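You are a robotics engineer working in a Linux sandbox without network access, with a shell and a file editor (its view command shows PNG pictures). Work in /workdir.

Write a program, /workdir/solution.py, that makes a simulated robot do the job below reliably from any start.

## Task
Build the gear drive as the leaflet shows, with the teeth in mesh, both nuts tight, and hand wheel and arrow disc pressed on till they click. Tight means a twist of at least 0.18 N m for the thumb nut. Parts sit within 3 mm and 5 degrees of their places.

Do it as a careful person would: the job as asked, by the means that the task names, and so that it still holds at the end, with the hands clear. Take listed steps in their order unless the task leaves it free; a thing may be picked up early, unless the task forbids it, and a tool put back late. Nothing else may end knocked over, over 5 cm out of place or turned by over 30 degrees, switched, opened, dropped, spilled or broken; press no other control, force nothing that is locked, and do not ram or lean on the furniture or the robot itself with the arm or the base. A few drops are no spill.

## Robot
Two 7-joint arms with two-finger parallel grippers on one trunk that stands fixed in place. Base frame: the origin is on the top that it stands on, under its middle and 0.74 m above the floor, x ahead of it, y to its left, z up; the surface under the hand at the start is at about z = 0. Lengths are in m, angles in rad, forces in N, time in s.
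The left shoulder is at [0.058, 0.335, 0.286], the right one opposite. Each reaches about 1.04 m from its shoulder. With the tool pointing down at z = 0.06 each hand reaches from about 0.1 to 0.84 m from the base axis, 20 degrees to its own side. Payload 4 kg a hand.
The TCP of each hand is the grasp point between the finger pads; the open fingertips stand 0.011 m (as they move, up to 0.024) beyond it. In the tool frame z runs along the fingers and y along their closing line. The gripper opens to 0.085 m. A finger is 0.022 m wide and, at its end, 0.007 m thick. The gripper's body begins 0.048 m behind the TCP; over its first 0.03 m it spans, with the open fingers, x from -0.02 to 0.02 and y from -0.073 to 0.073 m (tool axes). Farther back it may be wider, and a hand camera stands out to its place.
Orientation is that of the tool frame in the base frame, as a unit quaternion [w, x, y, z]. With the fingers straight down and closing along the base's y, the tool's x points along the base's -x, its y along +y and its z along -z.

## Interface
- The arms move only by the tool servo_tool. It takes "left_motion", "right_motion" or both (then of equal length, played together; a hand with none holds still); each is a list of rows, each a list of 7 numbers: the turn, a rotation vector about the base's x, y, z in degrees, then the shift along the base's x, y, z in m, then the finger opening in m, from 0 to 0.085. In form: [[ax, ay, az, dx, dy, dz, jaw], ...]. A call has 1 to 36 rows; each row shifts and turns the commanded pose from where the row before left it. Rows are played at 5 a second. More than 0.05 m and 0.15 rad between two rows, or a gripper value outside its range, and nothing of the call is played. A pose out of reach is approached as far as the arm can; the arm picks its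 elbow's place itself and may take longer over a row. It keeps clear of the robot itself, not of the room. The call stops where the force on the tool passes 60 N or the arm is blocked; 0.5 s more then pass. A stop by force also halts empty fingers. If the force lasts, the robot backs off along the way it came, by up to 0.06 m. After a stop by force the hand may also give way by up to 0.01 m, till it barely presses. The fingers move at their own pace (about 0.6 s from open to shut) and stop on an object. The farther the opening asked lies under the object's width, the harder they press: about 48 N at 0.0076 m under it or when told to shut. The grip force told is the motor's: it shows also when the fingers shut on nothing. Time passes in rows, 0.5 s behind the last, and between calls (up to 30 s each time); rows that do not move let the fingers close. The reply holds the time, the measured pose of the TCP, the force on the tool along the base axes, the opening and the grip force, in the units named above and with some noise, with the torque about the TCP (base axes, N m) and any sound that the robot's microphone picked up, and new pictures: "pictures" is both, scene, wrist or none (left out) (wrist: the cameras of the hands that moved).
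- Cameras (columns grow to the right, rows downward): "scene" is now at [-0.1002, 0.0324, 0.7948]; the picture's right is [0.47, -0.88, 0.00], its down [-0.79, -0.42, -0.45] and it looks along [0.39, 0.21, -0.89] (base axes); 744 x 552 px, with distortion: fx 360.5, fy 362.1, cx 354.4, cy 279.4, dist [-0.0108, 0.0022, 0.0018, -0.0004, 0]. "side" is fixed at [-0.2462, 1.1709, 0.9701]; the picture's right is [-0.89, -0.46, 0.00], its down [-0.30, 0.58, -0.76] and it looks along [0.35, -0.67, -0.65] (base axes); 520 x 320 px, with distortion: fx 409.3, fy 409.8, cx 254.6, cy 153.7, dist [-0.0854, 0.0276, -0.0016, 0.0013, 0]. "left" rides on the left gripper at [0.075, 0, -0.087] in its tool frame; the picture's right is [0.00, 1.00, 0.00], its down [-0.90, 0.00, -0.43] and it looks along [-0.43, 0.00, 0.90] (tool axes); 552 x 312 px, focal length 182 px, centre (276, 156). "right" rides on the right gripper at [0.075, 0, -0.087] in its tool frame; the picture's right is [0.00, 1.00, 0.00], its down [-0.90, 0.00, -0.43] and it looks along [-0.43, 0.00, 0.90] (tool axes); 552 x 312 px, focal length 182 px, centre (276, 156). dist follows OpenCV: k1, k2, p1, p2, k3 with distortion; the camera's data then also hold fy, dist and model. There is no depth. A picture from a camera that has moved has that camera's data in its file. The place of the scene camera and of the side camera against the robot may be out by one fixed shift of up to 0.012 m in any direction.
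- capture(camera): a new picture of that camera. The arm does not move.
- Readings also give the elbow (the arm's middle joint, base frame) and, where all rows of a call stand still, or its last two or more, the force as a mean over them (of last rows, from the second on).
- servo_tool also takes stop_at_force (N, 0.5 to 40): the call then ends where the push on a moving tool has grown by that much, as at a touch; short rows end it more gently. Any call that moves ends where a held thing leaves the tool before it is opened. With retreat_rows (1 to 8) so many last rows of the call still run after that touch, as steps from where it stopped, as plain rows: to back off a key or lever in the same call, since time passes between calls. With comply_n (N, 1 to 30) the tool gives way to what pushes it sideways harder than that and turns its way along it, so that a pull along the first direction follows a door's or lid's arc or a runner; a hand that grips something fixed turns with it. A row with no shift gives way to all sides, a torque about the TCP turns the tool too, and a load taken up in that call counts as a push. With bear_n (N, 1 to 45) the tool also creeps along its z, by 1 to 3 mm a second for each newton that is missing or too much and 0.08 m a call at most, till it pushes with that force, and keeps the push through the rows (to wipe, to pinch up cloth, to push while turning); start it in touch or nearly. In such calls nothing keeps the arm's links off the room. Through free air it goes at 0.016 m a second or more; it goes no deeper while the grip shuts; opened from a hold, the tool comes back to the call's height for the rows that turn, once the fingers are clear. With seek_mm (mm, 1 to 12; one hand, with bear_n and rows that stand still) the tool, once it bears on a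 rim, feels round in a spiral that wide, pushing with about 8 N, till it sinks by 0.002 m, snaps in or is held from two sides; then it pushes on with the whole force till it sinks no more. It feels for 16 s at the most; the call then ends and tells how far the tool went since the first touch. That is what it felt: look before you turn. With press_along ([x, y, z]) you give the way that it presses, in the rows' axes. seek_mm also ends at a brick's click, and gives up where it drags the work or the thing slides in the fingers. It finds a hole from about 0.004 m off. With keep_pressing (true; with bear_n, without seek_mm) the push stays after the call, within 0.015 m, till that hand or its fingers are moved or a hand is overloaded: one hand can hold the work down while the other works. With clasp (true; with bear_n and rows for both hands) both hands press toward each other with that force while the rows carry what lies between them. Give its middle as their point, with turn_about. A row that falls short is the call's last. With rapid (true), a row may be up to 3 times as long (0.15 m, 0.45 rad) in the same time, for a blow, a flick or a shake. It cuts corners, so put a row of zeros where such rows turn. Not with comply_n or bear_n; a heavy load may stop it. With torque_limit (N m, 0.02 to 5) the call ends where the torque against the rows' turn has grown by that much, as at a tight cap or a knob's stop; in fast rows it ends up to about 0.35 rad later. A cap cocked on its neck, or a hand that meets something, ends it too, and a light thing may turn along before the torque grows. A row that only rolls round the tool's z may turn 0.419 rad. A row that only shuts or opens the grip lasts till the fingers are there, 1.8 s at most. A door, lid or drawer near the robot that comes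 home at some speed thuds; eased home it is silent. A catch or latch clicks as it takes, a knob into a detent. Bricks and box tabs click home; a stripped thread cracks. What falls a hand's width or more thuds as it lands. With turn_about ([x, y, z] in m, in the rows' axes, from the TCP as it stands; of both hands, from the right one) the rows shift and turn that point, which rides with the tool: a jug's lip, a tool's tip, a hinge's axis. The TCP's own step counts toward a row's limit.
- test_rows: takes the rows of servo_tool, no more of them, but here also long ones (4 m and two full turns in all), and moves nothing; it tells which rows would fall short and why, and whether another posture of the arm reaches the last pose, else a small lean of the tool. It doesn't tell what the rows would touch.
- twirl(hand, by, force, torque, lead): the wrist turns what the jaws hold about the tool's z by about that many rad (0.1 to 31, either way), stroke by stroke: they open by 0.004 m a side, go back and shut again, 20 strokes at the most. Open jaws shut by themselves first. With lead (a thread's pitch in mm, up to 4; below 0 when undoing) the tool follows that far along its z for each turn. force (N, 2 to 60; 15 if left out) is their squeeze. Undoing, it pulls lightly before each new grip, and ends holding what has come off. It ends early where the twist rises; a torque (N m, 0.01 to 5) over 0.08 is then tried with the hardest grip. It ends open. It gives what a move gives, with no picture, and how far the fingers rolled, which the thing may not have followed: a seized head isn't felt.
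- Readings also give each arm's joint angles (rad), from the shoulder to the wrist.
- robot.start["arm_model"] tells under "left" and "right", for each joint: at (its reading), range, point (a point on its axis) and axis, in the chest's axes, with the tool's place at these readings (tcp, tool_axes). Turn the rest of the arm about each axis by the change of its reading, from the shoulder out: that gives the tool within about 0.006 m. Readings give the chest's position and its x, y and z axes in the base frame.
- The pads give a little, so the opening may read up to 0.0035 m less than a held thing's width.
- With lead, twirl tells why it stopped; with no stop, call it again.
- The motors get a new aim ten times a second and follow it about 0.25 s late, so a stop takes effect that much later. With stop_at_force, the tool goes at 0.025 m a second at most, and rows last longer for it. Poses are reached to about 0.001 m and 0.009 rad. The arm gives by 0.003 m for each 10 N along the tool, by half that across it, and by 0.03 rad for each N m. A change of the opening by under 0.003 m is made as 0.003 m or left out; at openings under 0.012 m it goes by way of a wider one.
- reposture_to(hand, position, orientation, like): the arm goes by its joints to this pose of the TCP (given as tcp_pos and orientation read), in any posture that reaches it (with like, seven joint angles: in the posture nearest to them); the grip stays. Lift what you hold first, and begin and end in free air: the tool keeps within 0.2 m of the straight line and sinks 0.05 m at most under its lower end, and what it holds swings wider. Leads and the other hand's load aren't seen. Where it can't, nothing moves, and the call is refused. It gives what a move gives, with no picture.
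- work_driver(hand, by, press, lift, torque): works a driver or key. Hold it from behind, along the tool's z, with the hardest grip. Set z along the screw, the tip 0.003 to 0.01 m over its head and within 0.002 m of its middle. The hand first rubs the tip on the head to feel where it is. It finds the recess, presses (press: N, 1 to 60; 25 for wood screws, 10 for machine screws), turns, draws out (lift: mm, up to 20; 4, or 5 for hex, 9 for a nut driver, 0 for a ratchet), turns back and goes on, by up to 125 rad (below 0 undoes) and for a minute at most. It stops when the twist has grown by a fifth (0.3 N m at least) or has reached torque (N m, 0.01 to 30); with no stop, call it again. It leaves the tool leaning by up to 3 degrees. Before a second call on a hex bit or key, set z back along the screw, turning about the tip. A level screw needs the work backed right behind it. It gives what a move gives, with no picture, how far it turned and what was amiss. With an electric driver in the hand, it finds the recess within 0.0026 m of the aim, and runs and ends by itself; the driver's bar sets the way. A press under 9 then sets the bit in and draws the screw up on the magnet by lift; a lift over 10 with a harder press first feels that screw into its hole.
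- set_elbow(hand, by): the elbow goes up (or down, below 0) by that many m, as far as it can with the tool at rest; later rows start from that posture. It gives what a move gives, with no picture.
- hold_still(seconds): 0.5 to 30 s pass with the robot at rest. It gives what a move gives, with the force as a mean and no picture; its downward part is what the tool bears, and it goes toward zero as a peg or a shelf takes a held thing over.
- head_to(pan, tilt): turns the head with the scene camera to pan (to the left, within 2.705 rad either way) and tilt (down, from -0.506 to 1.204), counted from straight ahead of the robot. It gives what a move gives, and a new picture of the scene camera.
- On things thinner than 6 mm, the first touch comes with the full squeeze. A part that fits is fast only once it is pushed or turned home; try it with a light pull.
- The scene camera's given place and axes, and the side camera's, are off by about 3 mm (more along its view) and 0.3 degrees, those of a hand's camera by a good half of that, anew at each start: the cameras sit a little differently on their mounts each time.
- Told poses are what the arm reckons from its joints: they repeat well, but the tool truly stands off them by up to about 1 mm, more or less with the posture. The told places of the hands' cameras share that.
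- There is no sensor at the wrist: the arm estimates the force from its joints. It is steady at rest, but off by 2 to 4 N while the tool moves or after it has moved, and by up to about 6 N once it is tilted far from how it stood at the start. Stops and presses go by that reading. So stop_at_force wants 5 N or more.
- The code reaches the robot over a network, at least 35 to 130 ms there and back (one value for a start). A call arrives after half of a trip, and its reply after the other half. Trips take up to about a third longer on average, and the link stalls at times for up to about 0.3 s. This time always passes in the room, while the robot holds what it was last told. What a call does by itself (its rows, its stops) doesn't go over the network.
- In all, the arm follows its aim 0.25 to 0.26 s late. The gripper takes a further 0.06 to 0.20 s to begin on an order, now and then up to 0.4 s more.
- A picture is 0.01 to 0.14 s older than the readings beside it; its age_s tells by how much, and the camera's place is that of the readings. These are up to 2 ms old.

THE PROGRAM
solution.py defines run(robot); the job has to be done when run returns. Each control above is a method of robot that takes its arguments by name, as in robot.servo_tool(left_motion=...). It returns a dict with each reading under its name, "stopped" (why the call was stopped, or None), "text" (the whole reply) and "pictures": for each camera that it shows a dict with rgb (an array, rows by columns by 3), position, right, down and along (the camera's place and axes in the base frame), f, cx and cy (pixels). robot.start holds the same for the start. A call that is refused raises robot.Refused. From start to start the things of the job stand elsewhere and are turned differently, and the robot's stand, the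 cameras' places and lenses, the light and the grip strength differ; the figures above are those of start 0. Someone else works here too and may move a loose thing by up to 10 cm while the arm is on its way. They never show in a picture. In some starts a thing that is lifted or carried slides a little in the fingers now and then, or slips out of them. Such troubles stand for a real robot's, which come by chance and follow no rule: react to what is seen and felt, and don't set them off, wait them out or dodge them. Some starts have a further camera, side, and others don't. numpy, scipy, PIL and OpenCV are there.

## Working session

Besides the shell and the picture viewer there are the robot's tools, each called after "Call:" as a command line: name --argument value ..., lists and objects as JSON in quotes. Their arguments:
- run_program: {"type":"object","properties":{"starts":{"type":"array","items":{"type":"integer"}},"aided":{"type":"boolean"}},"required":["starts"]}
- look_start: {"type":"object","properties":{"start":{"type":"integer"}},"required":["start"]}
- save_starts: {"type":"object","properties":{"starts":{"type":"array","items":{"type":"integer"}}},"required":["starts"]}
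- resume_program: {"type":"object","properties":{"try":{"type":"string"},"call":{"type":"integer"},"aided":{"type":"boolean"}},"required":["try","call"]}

Start 0 reads:
time_s: 0.0
left_tcp_pos: [0.4424, 0.6303, 0.2858]
left_orientation: [0.0, 0.0, 1.0, 0.0]
left_force: [0.0, 0.0, 0.0]
left_wrist_torque: [0.0, 0.0, 0.0]
left_width: 0.0853
left_finger_force: 0.0
left_joint angles: [-0.438, 0.449, 0.367, 1.368, -0.161, 1.354, -2.335]
left_elbow: [0.2249, 0.4138, 0.6638]
right_tcp_pos: [0.3761, 0.0139, 0.2512]
right_orientation: [0.0, 0.001, 1.0, 0.0]
right_force: [0.0, 0.0, 0.0]
right_wrist_torque: [0.0, 0.0, 0.0]
right_width: 0.0853
right_finger_force: 0.1
right_joint angles: [0.791, 0.424, -0.052, 1.501, 0.023, 1.216, 2.295]
right_elbow: [0.1851, -0.2109, 0.6692]
chest position: [-0.0001, 0.0001, 0.2859]
chest axes: [[1.0, -0.0002, 0.0], [0.0002, 1.0, 0.0], [0.0, 0.0, 1.0]]
head pan, tilt: [0.494, 1.107]
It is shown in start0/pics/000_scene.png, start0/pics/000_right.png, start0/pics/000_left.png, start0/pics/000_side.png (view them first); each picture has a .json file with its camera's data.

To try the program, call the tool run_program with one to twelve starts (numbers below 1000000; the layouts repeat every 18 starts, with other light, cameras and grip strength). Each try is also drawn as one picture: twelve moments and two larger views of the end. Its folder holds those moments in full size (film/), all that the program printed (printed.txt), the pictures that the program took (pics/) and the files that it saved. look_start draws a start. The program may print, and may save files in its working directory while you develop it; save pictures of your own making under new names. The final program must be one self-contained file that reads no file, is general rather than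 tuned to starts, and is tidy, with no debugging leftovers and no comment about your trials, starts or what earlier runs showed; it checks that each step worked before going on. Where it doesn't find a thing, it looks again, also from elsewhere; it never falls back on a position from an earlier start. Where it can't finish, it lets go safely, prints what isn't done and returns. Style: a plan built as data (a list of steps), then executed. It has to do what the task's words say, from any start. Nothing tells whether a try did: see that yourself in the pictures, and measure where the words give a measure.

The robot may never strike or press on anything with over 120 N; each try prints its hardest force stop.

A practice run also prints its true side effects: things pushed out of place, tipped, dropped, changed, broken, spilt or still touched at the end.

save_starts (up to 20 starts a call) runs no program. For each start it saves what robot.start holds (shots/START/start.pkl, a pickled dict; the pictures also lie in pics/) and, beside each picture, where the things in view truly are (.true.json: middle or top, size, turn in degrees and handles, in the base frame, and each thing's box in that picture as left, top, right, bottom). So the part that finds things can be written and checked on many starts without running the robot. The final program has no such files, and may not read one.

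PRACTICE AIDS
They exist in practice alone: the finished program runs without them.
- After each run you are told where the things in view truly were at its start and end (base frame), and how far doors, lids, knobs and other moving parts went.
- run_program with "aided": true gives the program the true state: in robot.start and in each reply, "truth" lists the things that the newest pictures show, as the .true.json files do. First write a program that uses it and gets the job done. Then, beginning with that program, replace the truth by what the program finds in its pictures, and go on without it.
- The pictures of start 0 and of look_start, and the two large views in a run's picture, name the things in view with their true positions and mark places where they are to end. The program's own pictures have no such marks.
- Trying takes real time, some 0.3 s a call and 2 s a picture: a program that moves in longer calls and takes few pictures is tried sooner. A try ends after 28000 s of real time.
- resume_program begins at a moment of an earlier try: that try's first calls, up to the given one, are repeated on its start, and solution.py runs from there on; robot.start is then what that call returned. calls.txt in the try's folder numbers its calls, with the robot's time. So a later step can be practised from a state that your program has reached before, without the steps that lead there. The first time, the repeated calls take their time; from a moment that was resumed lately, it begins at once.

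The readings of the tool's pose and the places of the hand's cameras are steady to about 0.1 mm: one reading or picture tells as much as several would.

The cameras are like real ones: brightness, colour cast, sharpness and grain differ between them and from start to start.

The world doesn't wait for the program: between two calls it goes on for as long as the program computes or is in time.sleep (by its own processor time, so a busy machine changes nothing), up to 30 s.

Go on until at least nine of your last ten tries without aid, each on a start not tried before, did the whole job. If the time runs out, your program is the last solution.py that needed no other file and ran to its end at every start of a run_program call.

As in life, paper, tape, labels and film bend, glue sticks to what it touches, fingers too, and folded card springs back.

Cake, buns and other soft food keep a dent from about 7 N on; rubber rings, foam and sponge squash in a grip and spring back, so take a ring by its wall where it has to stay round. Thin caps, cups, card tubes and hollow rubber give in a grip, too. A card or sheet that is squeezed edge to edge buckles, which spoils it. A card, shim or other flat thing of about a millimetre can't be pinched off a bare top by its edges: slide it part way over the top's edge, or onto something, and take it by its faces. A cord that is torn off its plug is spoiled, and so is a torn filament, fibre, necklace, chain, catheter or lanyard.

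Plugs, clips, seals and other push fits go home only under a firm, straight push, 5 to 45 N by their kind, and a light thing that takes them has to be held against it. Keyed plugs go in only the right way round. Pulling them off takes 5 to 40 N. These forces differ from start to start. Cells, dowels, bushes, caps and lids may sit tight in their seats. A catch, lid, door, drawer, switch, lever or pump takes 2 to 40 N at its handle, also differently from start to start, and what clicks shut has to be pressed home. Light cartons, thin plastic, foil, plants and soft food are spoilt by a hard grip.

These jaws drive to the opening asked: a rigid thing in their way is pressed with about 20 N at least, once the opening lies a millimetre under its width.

```bash
cd /workdir; ls -laR . | head -50; cat start0/pics/*.json; nproc; free -g; python3 -c "import cv2, scipy, numpy; print(cv2.__version__, scipy.__version__, numpy.__version__)"; pip list 2>/dev/null
```

```text
.:
total 16
drwxr-xr-x  4 agent agent 4096 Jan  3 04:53 .
drwxr-xr-x 22 root  root  4096 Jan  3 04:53 ..
drwxr-xr-x  2 agent agent 4096 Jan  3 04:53 pics
drwxr-xr-x  3 agent agent 4096 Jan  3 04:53 start0

./pics:
total 8
drwxr-xr-x 2 agent agent 4096 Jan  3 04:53 .
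drwxr-xr-x 4 agent agent 4096 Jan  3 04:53 ..

./start0:
total 12
drwxr-xr-x 3 agent agent 4096 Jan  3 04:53 .
drwxr-xr-x 4 agent agent 4096 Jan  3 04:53 ..
drwxr-xr-x 2 agent agent 4096 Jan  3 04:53 pics

./start0/pics:
total 1292
drwxr-xr-x 2 agent agent   4096 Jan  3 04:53 .
drwxr-xr-x 3 agent agent   4096 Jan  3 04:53 ..
-rw-r--r-- 1 agent agent    196 Jan  1  1970 000_left.json
-rw-r--r-- 1 agent agent 240095 Jan  1  1970 000_left.png
-rw-r--r-- 1 agent agent    196 Jan  1  1970 000_right.json
-rw-r--r-- 1 agent agent 239380 Jan  1  1970 000_right.png
-rw-r--r-- 1 agent agent    278 Jan  1  1970 000_scene.json
-rw-r--r-- 1 agent agent 521724 Jan  1  1970 000_scene.png
-rw-r--r-- 1 agent agent    275 Jan  1  1970 000_side.json
-rw-r--r-- 1 agent agent 289453 Jan  1  1970 000_side.png
{"position": [0.3667, 0.6306, 0.3732], "right": [0.0011, 1.0, -0.0006], "down": [0.9018, -0.0008, 0.4321], "along": [0.4321, -0.001, -0.9018], "f": 181.5, "cx": 276.0, "cy": 156.0, "age_s": 0.027}{"position": [0.3007, 0.0149, 0.3383], "right": [0.0017, 1.0, -0.0006], "down": [0.9019, -0.0013, 0.4319], "along": [0.432, -0.0013, -0.9019], "f": 181.5, "cx": 276.0, "cy": 156.0, "age_s": 0.032}{"position": [-0.1002, 0.0324, 0.7948], "right": [0.4745, -0.8802, 0.0], "down": [-0.7871, -0.4243, -0.4478], "along": [0.3942, 0.2125, -0.8941], "f": 360.5, "cx": 354.4, "cy": 279.4, "fy": 362.1, "dist": [-0.0108, 0.0022, 0.0018, -0.0004, 0], "model": "radial", "age_s": 0.045}{"position": [-0.2462, 1.1709, 0.9701], "right": [-0.8865, -0.4628, 0.0], "down": [-0.3028, 0.58, -0.7562], "along": [0.35, -0.6704, -0.6543], "f": 409.3, "cx": 254.6, "cy": 153.7, "fy": 409.8, "dist": [-0.0854, 0.0276, -0.0016, 0.0013, 0], "model": "radial", "age_s": 0.032}2
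               total        used        free      shared  buff/cache   available
Mem:               3           0           3           0           0           3
Swap:              0           0           0
4.12.0 1.16.1 2.3.5
```

View /workdir/start0/pics/000_scene.png

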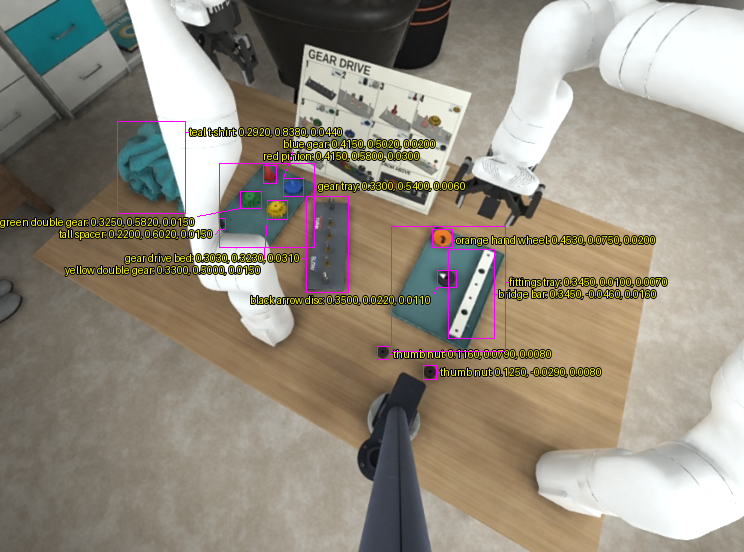

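View /workdir/start0/pics/000_right.png

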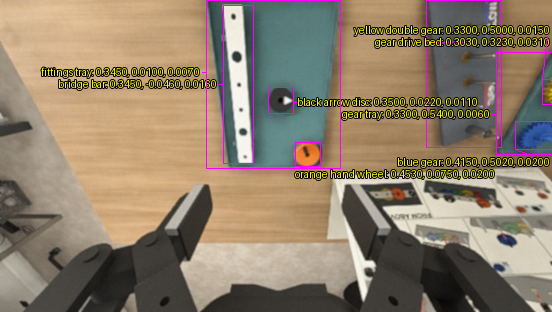

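View /workdir/start0/pics/000_left.png

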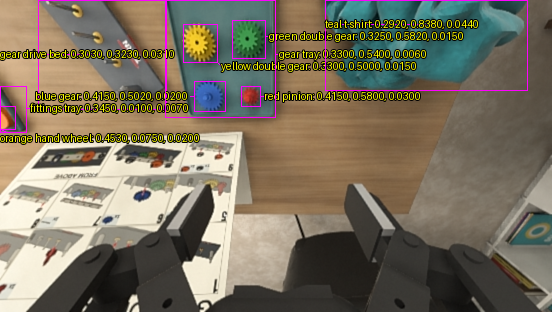

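View /workdir/start0/pics/000_side.png

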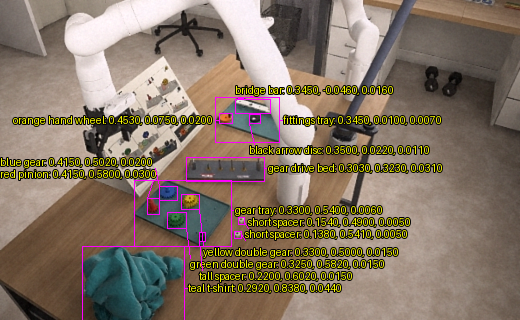

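Call:
save_starts --starts '[0,1,2,3,4,5,6,7,8,9,10,11,12,13,14,15,16,17]'

```text
shots/0: start.pkl, pics/000_scene.true.json, pics/000_right.true.json, pics/000_left.true.json, pics/000_side.true.json
shots/1: start.pkl, pics/000_scene.true.json, pics/000_right.true.json, pics/000_left.true.json, pics/000_side.true.json
shots/2: start.pkl, pics/000_scene.true.json, pics/000_right.true.json, pics/000_left.true.json, pics/000_side.true.json
shots/3: start.pkl, pics/000_scene.true.json, pics/000_right.true.json, pics/000_left.true.json, pics/000_side.true.json
shots/4: start.pkl, pics/000_scene.true.json, pics/000_right.true.json, pics/000_left.true.json, pics/000_side.true.json
shots/5: start.pkl, pics/000_scene.true.json, pics/000_right.true.json, pics/000_left.true.json, pics/000_side.true.json
shots/6: start.pkl, pics/000_scene.true.json, pics/000_right.true.json, pics/000_left.true.json, pics/000_side.true.json
shots/7: start.pkl, pics/000_scene.true.json, pics/000_right.true.json, pics/000_left.true.json, pics/000_side.true.json
shots/8: start.pkl, pics/000_scene.true.json, pics/000_right.true.json, pics/000_left.true.json, pics/000_side.true.json
shots/9: start.pkl, pics/000_scene.true.json, pics/000_right.true.json, pics/000_left.true.json, pics/000_side.true.json
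shots/10: start.pkl, pics/000_scene.true.json, pics/000_right.true.json, pics/000_left.true.json, pics/000_side.true.json
shots/11: start.pkl, pics/000_scene.true.json, pics/000_right.true.json, pics/000_left.true.json, pics/000_side.true.json
shots/12: start.pkl, pics/000_scene.true.json, pics/000_right.true.json, pics/000_left.true.json, pics/000_side.true.json
shots/13: start.pkl, pics/000_scene.true.json, pics/000_right.true.json, pics/000_left.true.json, pics/000_side.true.json
shots/14: start.pkl, pics/000_scene.true.json, pics/000_right.true.json, pics/000_left.true.json, pics/000_side.true.json
shots/15: start.pkl, pics/000_scene.true.json, pics/000_right.true.json, pics/000_left.true.json, pics/000_side.true.json
shots/16: start.pkl, pics/000_scene.true.json, pics/000_right.true.json, pics/000_left.true.json, pics/000_side.true.json
shots/17: start.pkl, pics/000_scene.true.json, pics/000_right.true.json, pics/000_left.true.json, pics/000_side.true.json
```

Call:
look_start --start 1

```text
time_s: 0.0
left_tcp_pos: [0.4421, 0.1251, 0.2788]
left_orientation: [-0.001, 0.0, 1.0, 0.0]
left_force: [0.0, 0.0, 0.0]
left_wrist_torque: [0.0, 0.0, 0.0]
left_width: 0.0853
left_finger_force: 0.1
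left_joint angles: [0.119, 0.377, -0.531, 1.541, 0.194, 1.279, 2.468]
left_elbow: [0.2109, 0.3182, 0.678]
right_tcp_pos: [0.4711, -0.2705, 0.2582]
right_orientation: [0.0, 0.0, 1.0, 0.0]
right_force: [0.0, 0.0, 0.0]
right_wrist_torque: [0.0, 0.0, 0.0]
right_width: 0.0853
right_finger_force: 0.1
right_joint angles: [-0.51, 0.463, -0.96, 1.639, 0.396, 1.25, 2.615]
right_elbow: [0.2161, -0.427, 0.6649]
chest position: [-0.0, -0.0, 0.2859]
chest axes: [[1.0, 0.0, 0.0], [0.0, 1.0, 0.0], [0.0, 0.0, 1.0]]
head pan, tilt: [-0.243, 1.152]
pictures: runs/002_start1/pics/000_scene.png, runs/002_start1/pics/000_right.png, runs/002_start1/pics/000_left.png, runs/002_start1/pics/000_side.png
```

```bash
cd /workdir; ls shots/0 shots/0/pics; cat shots/0/pics/000_scene.true.json; echo; cat shots/0/pics/000_side.true.json; echo; python3 -c "
import pickle
d=pickle.load(open('shots/0/start.pkl','rb'))
for k,v in d.items():
    if k!='pictures': print(k, v)
for k,v in d['pictures'].items():
    print(k, {a:(b if a!='rgb' else b.shape) for a,b in v.items()})
"
```

```text
shots/0:
pics
start.pkl

shots/0/pics:
000_left.json
000_left.png
000_left.true.json
000_right.json
000_right.png
000_right.true.json
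000_scene.json
000_scene.png
000_scene.true.json
000_side.json
000_side.png
000_side.true.json
{"time_s": 0.0, "things": [{"name": "gear drive bed", "centre": [0.303, 0.323, 0.031], "size": [0.26, 0.09, 0.061], "yaw": -154.0, "tilt": 0, "foot_top_z": [0.0, 0.061], "box": [306, 196, 348, 292]}, {"name": "red pinion", "centre": [0.415, 0.58, 0.03], "size": [0.034, 0.034, 0.049], "yaw": -90.0, "tilt": 0, "foot_top_z": [0.005, 0.054], "box": [263, 165, 276, 183]}, {"name": "yellow double gear", "centre": [0.33, 0.5, 0.015], "size": [0.054, 0.054, 0.019], "yaw": -90.0, "tilt": 0, "foot_top_z": [0.005, 0.024], "box": [267, 200, 287, 219]}, {"name": "green double gear", "centre": [0.325, 0.582, 0.015], "size": [0.054, 0.054, 0.019], "yaw": -90.0, "tilt": 0, "foot_top_z": [0.005, 0.024], "box": [240, 191, 261, 208]}, {"name": "blue gear", "centre": [0.415, 0.502, 0.02], "size": [0.054, 0.054, 0.029], "yaw": -90.0, "tilt": 0, "foot_top_z": [0.005, 0.034], "box": [283, 178, 303, 196]}, {"name": "short spacer", "centre": [0.154, 0.49, 0.005], "size": [0.018, 0.018, 0.01], "yaw": 146.0, "tilt": 0, "foot_top_z": [0.0, 0.01]}, {"name": "short spacer", "centre": [0.138, 0.541, 0.005], "size": [0.018, 0.018, 0.01], "yaw": 74.0, "tilt": 0, "foot_top_z": [0.0, 0.01]}, {"name": "tall spacer", "centre": [0.22, 0.602, 0.015], "size": [0.018, 0.018, 0.02], "yaw": 107.0, "tilt": 0, "foot_top_z": [0.005, 0.025], "box": [219, 218, 225, 229]}, {"name": "bridge bar", "centre": [0.345, -0.046, 0.016], "size": [0.246, 0.026, 0.006], "yaw": 0.0, "tilt": 0, "foot_top_z": [0.013, 0.019], "box": [448, 249, 494, 338]}, {"name": "thumb nut", "centre": [0.125, -0.029, 0.008], "size": [0.026, 0.026, 0.015], "yaw": -85.0, "tilt": 0, "foot_top_z": [0.0, 0.015], "box": [423, 365, 436, 379]}, {"name": "thumb nut",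 "centre": [0.116, 0.079, 0.008], "size": [0.026, 0.026, 0.015], "yaw": -99.0, "tilt": 0, "foot_top_z": [0.0, 0.015], "box": [377, 346, 389, 359]}, {"name": "orange hand wheel", "centre": [0.453, 0.075, 0.02], "size": [0.048, 0.048, 0.03], "yaw": -157.0, "tilt": 0, "foot_top_z": [0.005, 0.035], "box": [432, 229, 452, 247]}, {"name": "black arrow disc", "centre": [0.35, 0.022, 0.011], "size": [0.042, 0.042, 0.012], "yaw": 0.0, "tilt": 0, "foot_top_z": [0.005, 0.017], "box": [437, 270, 456, 287]}, {"name": "fittings tray", "centre": [0.345, 0.01, 0.007], "size": [0.19, 0.28, 0.013], "yaw": -90.0, "tilt": 0, "foot_top_z": [0.0, 0.013], "box": [391, 226, 505, 351]}, {"name": "gear tray", "centre": [0.33, 0.54, 0.006], "size": [0.17, 0.25, 0.012], "yaw": -90.0, "tilt": 0, "foot_top_z": [0.0, 0.012], "box": [219, 163, 314, 247]}, {"name": "teal t-shirt", "centre": [0.292, 0.838, 0.044], "corners": [[0.377, 0.737, 0.002], [0.356, 0.913, 0.061], [0.202, 0.909, 0.003], [0.227, 0.69, 0.007]], "top_z": 0.144, "own_corners": [[0.198, 0.83, 0.003], [0.302, 0.856, 0.002], [0.211, 0.709, 0.012], [0.223, 0.897, 0.001]], "lies_open": 0.12, "neck": [0.402, 0.806, 0.005], "box": [117, 121, 185, 213]}]}
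{"time_s": 0.0, "things": [{"name": "gear drive bed", "centre": [0.303, 0.323, 0.031], "size": [0.26, 0.09, 0.061], "yaw": -154.0, "tilt": 0, "foot_top_z": [0.0, 0.061], "box": [186, 157, 264, 181]}, {"name": "red pinion", "centre": [0.415, 0.58, 0.03], "size": [0.034, 0.034, 0.049], "yaw": -90.0, "tilt": 0, "foot_top_z": [0.005, 0.054], "box": [147, 198, 159, 214]}, {"name": "yellow double gear", "centre": [0.33, 0.5, 0.015], "size": [0.054, 0.054, 0.019], "yaw": -90.0, "tilt": 0, "foot_top_z": [0.005, 0.024], "box": [181, 194, 199, 209]}, {"name": "green double gear", "centre": [0.325, 0.582, 0.015], "size": [0.054, 0.054, 0.019], "yaw": -90.0, "tilt": 0, "foot_top_z": [0.005, 0.024], "box": [167, 212, 186, 228]}, {"name": "blue gear", "centre": [0.415, 0.502, 0.02], "size": [0.054, 0.054, 0.029], "yaw": -90.0, "tilt": 0, "foot_top_z": [0.005, 0.034], "box": [159, 186, 177, 200]}, {"name": "short spacer", "centre": [0.154, 0.49, 0.005], "size": [0.018, 0.018, 0.01], "yaw": 146.0, "tilt": 0, "foot_top_z": [0.0, 0.01], "box": [238, 217, 244, 224]}, {"name": "short spacer", "centre": [0.138, 0.541, 0.005], "size": [0.018, 0.018, 0.01], "yaw": 74.0, "tilt": 0, "foot_top_z": [0.0, 0.01], "box": [234, 231, 241, 238]}, {"name": "tall spacer", "centre": [0.22, 0.602, 0.015], "size": [0.018, 0.018, 0.02], "yaw": 107.0, "tilt": 0, "foot_top_z": [0.005, 0.025], "box": [199, 232, 205, 241]}, {"name": "bridge bar", "centre": [0.345, -0.046, 0.016], "size": [0.246, 0.026, 0.006], "yaw": 0.0, "tilt": 0, "foot_top_z": [0.013, 0.019], "box": [235, 99, 270, 113]}, {"name": "thumb nut", "centre": [0.125, -0.029, 0.008], "size": [0.026, 0.026, 0.015], "yaw": -85.0, "tilt": 0, "foot_top_z": [0.0, 0.015]}, {"name": "thumb nut", "centre": [0.116, 0.079, 0.008], "size": [0.026, 0.026, 0.015],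 "yaw": -99.0, "tilt": 0, "foot_top_z": [0.0, 0.015]}, {"name": "orange hand wheel", "centre": [0.453, 0.075, 0.02], "size": [0.048, 0.048, 0.03], "yaw": -157.0, "tilt": 0, "foot_top_z": [0.005, 0.035], "box": [219, 113, 232, 123]}, {"name": "black arrow disc", "centre": [0.35, 0.022, 0.011], "size": [0.042, 0.042, 0.012], "yaw": 0.0, "tilt": 0, "foot_top_z": [0.005, 0.017], "box": [249, 114, 260, 123]}, {"name": "fittings tray", "centre": [0.345, 0.01, 0.007], "size": [0.19, 0.28, 0.013], "yaw": -90.0, "tilt": 0, "foot_top_z": [0.0, 0.013], "box": [215, 97, 279, 142]}, {"name": "gear tray", "centre": [0.33, 0.54, 0.006], "size": [0.17, 0.25, 0.012], "yaw": -90.0, "tilt": 0, "foot_top_z": [0.0, 0.012], "box": [134, 180, 231, 246]}, {"name": "teal t-shirt", "centre": [0.292, 0.838, 0.044], "corners": [[0.377, 0.737, 0.002], [0.356, 0.913, 0.061], [0.202, 0.909, 0.003], [0.227, 0.69, 0.007]], "top_z": 0.144, "own_corners": [[0.198, 0.83, 0.003], [0.302, 0.856, 0.002], [0.211, 0.709, 0.012], [0.223, 0.897, 0.001]], "lies_open": 0.12, "neck": [0.402, 0.806, 0.005], "box": [82, 246, 184, 326]}]}
stopped None
text time_s: 0.0
left_tcp_pos: [0.4424, 0.6303, 0.2858]
left_orientation: [0.0, 0.0, 1.0, 0.0]
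left_force: [0.0, 0.0, 0.0]
left_wrist_torque: [0.0, 0.0, 0.0]
left_width: 0.0853
left_finger_force: 0.0
left_joint angles: [-0.438, 0.449, 0.367, 1.368, -0.161, 1.354, -2.335]
left_elbow: [0.2249, 0.4138, 0.6638]
right_tcp_pos: [0.3761, 0.0139, 0.2512]
right_orientation: [0.0, 0.001, 1.0, 0.0]
right_force: [0.0, 0.0, 0.0]
right_wrist_torque: [0.0, 0.0, 0.0]
right_width: 0.0853
right_finger_force: 0.1
right_joint angles: [0.791, 0.424, -0.052, 1.501, 0.023, 1.216, 2.295]
right_elbow: [0.1851, -0.2109, 0.6692]
chest position: [-0.0001, 0.0001, 0.2859]
chest axes: [[1.0, -0.0002, 0.0], [0.0002, 1.0, 0.0], [0.0, 0.0, 1.0]]
head pan, tilt: [0.494, 1.107]
time_s 0.0
left_tcp_pos [0.4424, 0.6303, 0.2858]
left_orientation [0.0, 0.0, 1.0, 0.0]
left_force [0.0, 0.0, 0.0]
left_wrist_torque [0.0, 0.0, 0.0]
left_width 0.0853
left_finger_force 0.0
left_joint angles [-0.438, 0.449, 0.367, 1.368, -0.161, 1.354, -2.335]
left_elbow [0.2249, 0.4138, 0.6638]
right_tcp_pos [0.3761, 0.0139, 0.2512]
right_orientation [0.0, 0.001, 1.0, 0.0]
right_force [0.0, 0.0, 0.0]
right_wrist_torque [0.0, 0.0, 0.0]
right_width 0.0853
right_finger_force 0.1
right_joint angles [0.791, 0.424, -0.052, 1.501, 0.023, 1.216, 2.295]
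right_elbow [0.1851, -0.2109, 0.6692]
chest position [-0.0001, 0.0001, 0.2859]
chest axes [[1.0, -0.0002, 0.0], [0.0002, 1.0, 0.0], [0.0, 0.0, 1.0]]
head pan, tilt [0.494, 1.107]
arm_model {'left': {'at': [-0.43773, 0.44907, 0.36687, 1.36781, -0.1604, 1.3535, -2.33543], 'range': [[-3.05433, 3.05433], [-2.19911, 2.19911], [-3.05433, 3.05433], [0.03491, 2.53073], [-3.05433, 3.05433], [-2.04204, 2.04204], [-3.05433, 3.05433]], 'point': [[0.06, 0.33, -0.1283], [0.0577, 0.3349, 0.0], [0.1377, 0.3794, 0.1896], [0.2248, 0.4136, 0.3781], [0.3702, 0.5559, 0.3322], [0.4419, 0.6304, 0.3094], [0.4421, 0.6303, 0.142]], 'axis': [[0.0, 0.0, -1.0], [-0.4239, 0.9057, 0.0], [0.3931, 0.184, 0.9009], [-0.6884, 0.7084, 0.1557], [0.6763, 0.7045, -0.2153], [-0.7215, 0.6925, -0.0002], [0.0004, 0.0, -1.0]], 'slides': [False, False, False, False, False, False, False], 'tcp': [0.4422, 0.6303, -0.0001], 'tool_axes': [[-1.0, 0.0003, -0.0004], [0.0003, 1.0, 0.0], [0.0004, 0.0, -1.0]]}, 'right': {'at': [0.78994, 0.42412, -0.05236, 1.50151, 0.02321, 1.21649, 2.29511], 'range': [[-3.05433, 3.05433], [-2.19911, 2.19911], [-3.05433, 3.05433], [0.03491, 2.53073], [-3.05433, 3.05433], [-2.04204, 2.04204], [-3.05433, 3.05433]], 'point': [[0.06, -0.33, -0.1283], [0.0638, -0.3338, 0.0], [0.1293, -0.2768, 0.1918], [0.1855, -0.211, 0.3836], [0.3104, -0.0604, 0.3115], [0.3762, 0.014, 0.2747], [0.3761, 0.0141, 0.1073]], 'axis': [[0.0, 0.0, 1.0], [-0.7103, 0.7039, 0.0], [-0.2897, -0.2923, -0.9114], [-0.7429, 0.6691, 0.0215], [-0.6221, -0.7019, 0.347], [-0.7484, 0.6632, -0.0003], [-0.0002, 0.0002, 1.0]], 'slides': [False, False, False, False, False, False, False], 'tcp': [0.3761, 0.0141, -0.0348], 'tool_axes': [[-1.0, 0.0009, -0.0002], [0.0009, 1.0, -0.0002], [0.0002, -0.0002, -1.0]]}}
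scene {'position': array([-0.1002,  0.0324,  0.7948]), 'right': array([ 0.4745, -0.8802,  0.    ]), 'down': array([-0.7871, -0.4243, -0.4478]), 'along': array([ 0.3942,  0.2125, -0.8941]), 'f': 360.5, 'cx': 354.4, 'cy': 279.4, 'fy': 362.1, 'dist': array([-0.0108,  0.0022,  0.0018, -0.0004,  0.    ]), 'model': 'radial', 'age_s': 0.045, 'rgb': (552, 744, 3)}
right {'position': array([0.3007, 0.0149, 0.3383]), 'right': array([ 1.7e-03,  1.0e+00, -6.0e-04]), 'down': array([ 0.9019, -0.0013,  0.4319]), 'along': array([ 0.432 , -0.0013, -0.9019]), 'f': 181.5, 'cx': 276.0, 'cy': 156.0, 'age_s': 0.032, 'rgb': (312, 552, 3)}
left {'position': array([0.3667, 0.6306, 0.3732]), 'right': array([ 1.1e-03,  1.0e+00, -6.0e-04]), 'down': array([ 9.018e-01, -8.000e-04,  4.321e-01]), 'along': array([ 0.4321, -0.001 , -0.9018]), 'f': 181.5, 'cx': 276.0, 'cy': 156.0, 'age_s': 0.027, 'rgb': (312, 552, 3)}
side {'position': array([-0.2462,  1.1709,  0.9701]), 'right': array([-0.8865, -0.4628,  0.    ]), 'down': array([-0.3028,  0.58  , -0.7562]), 'along': array([ 0.35  , -0.6704, -0.6543]), 'f': 409.3, 'cx': 254.6, 'cy': 153.7, 'fy': 409.8, 'dist': array([-0.0854,  0.0276, -0.0016,  0.0013,  0.    ]), 'model': 'radial', 'age_s': 0.032, 'rgb': (320, 520, 3)}
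```

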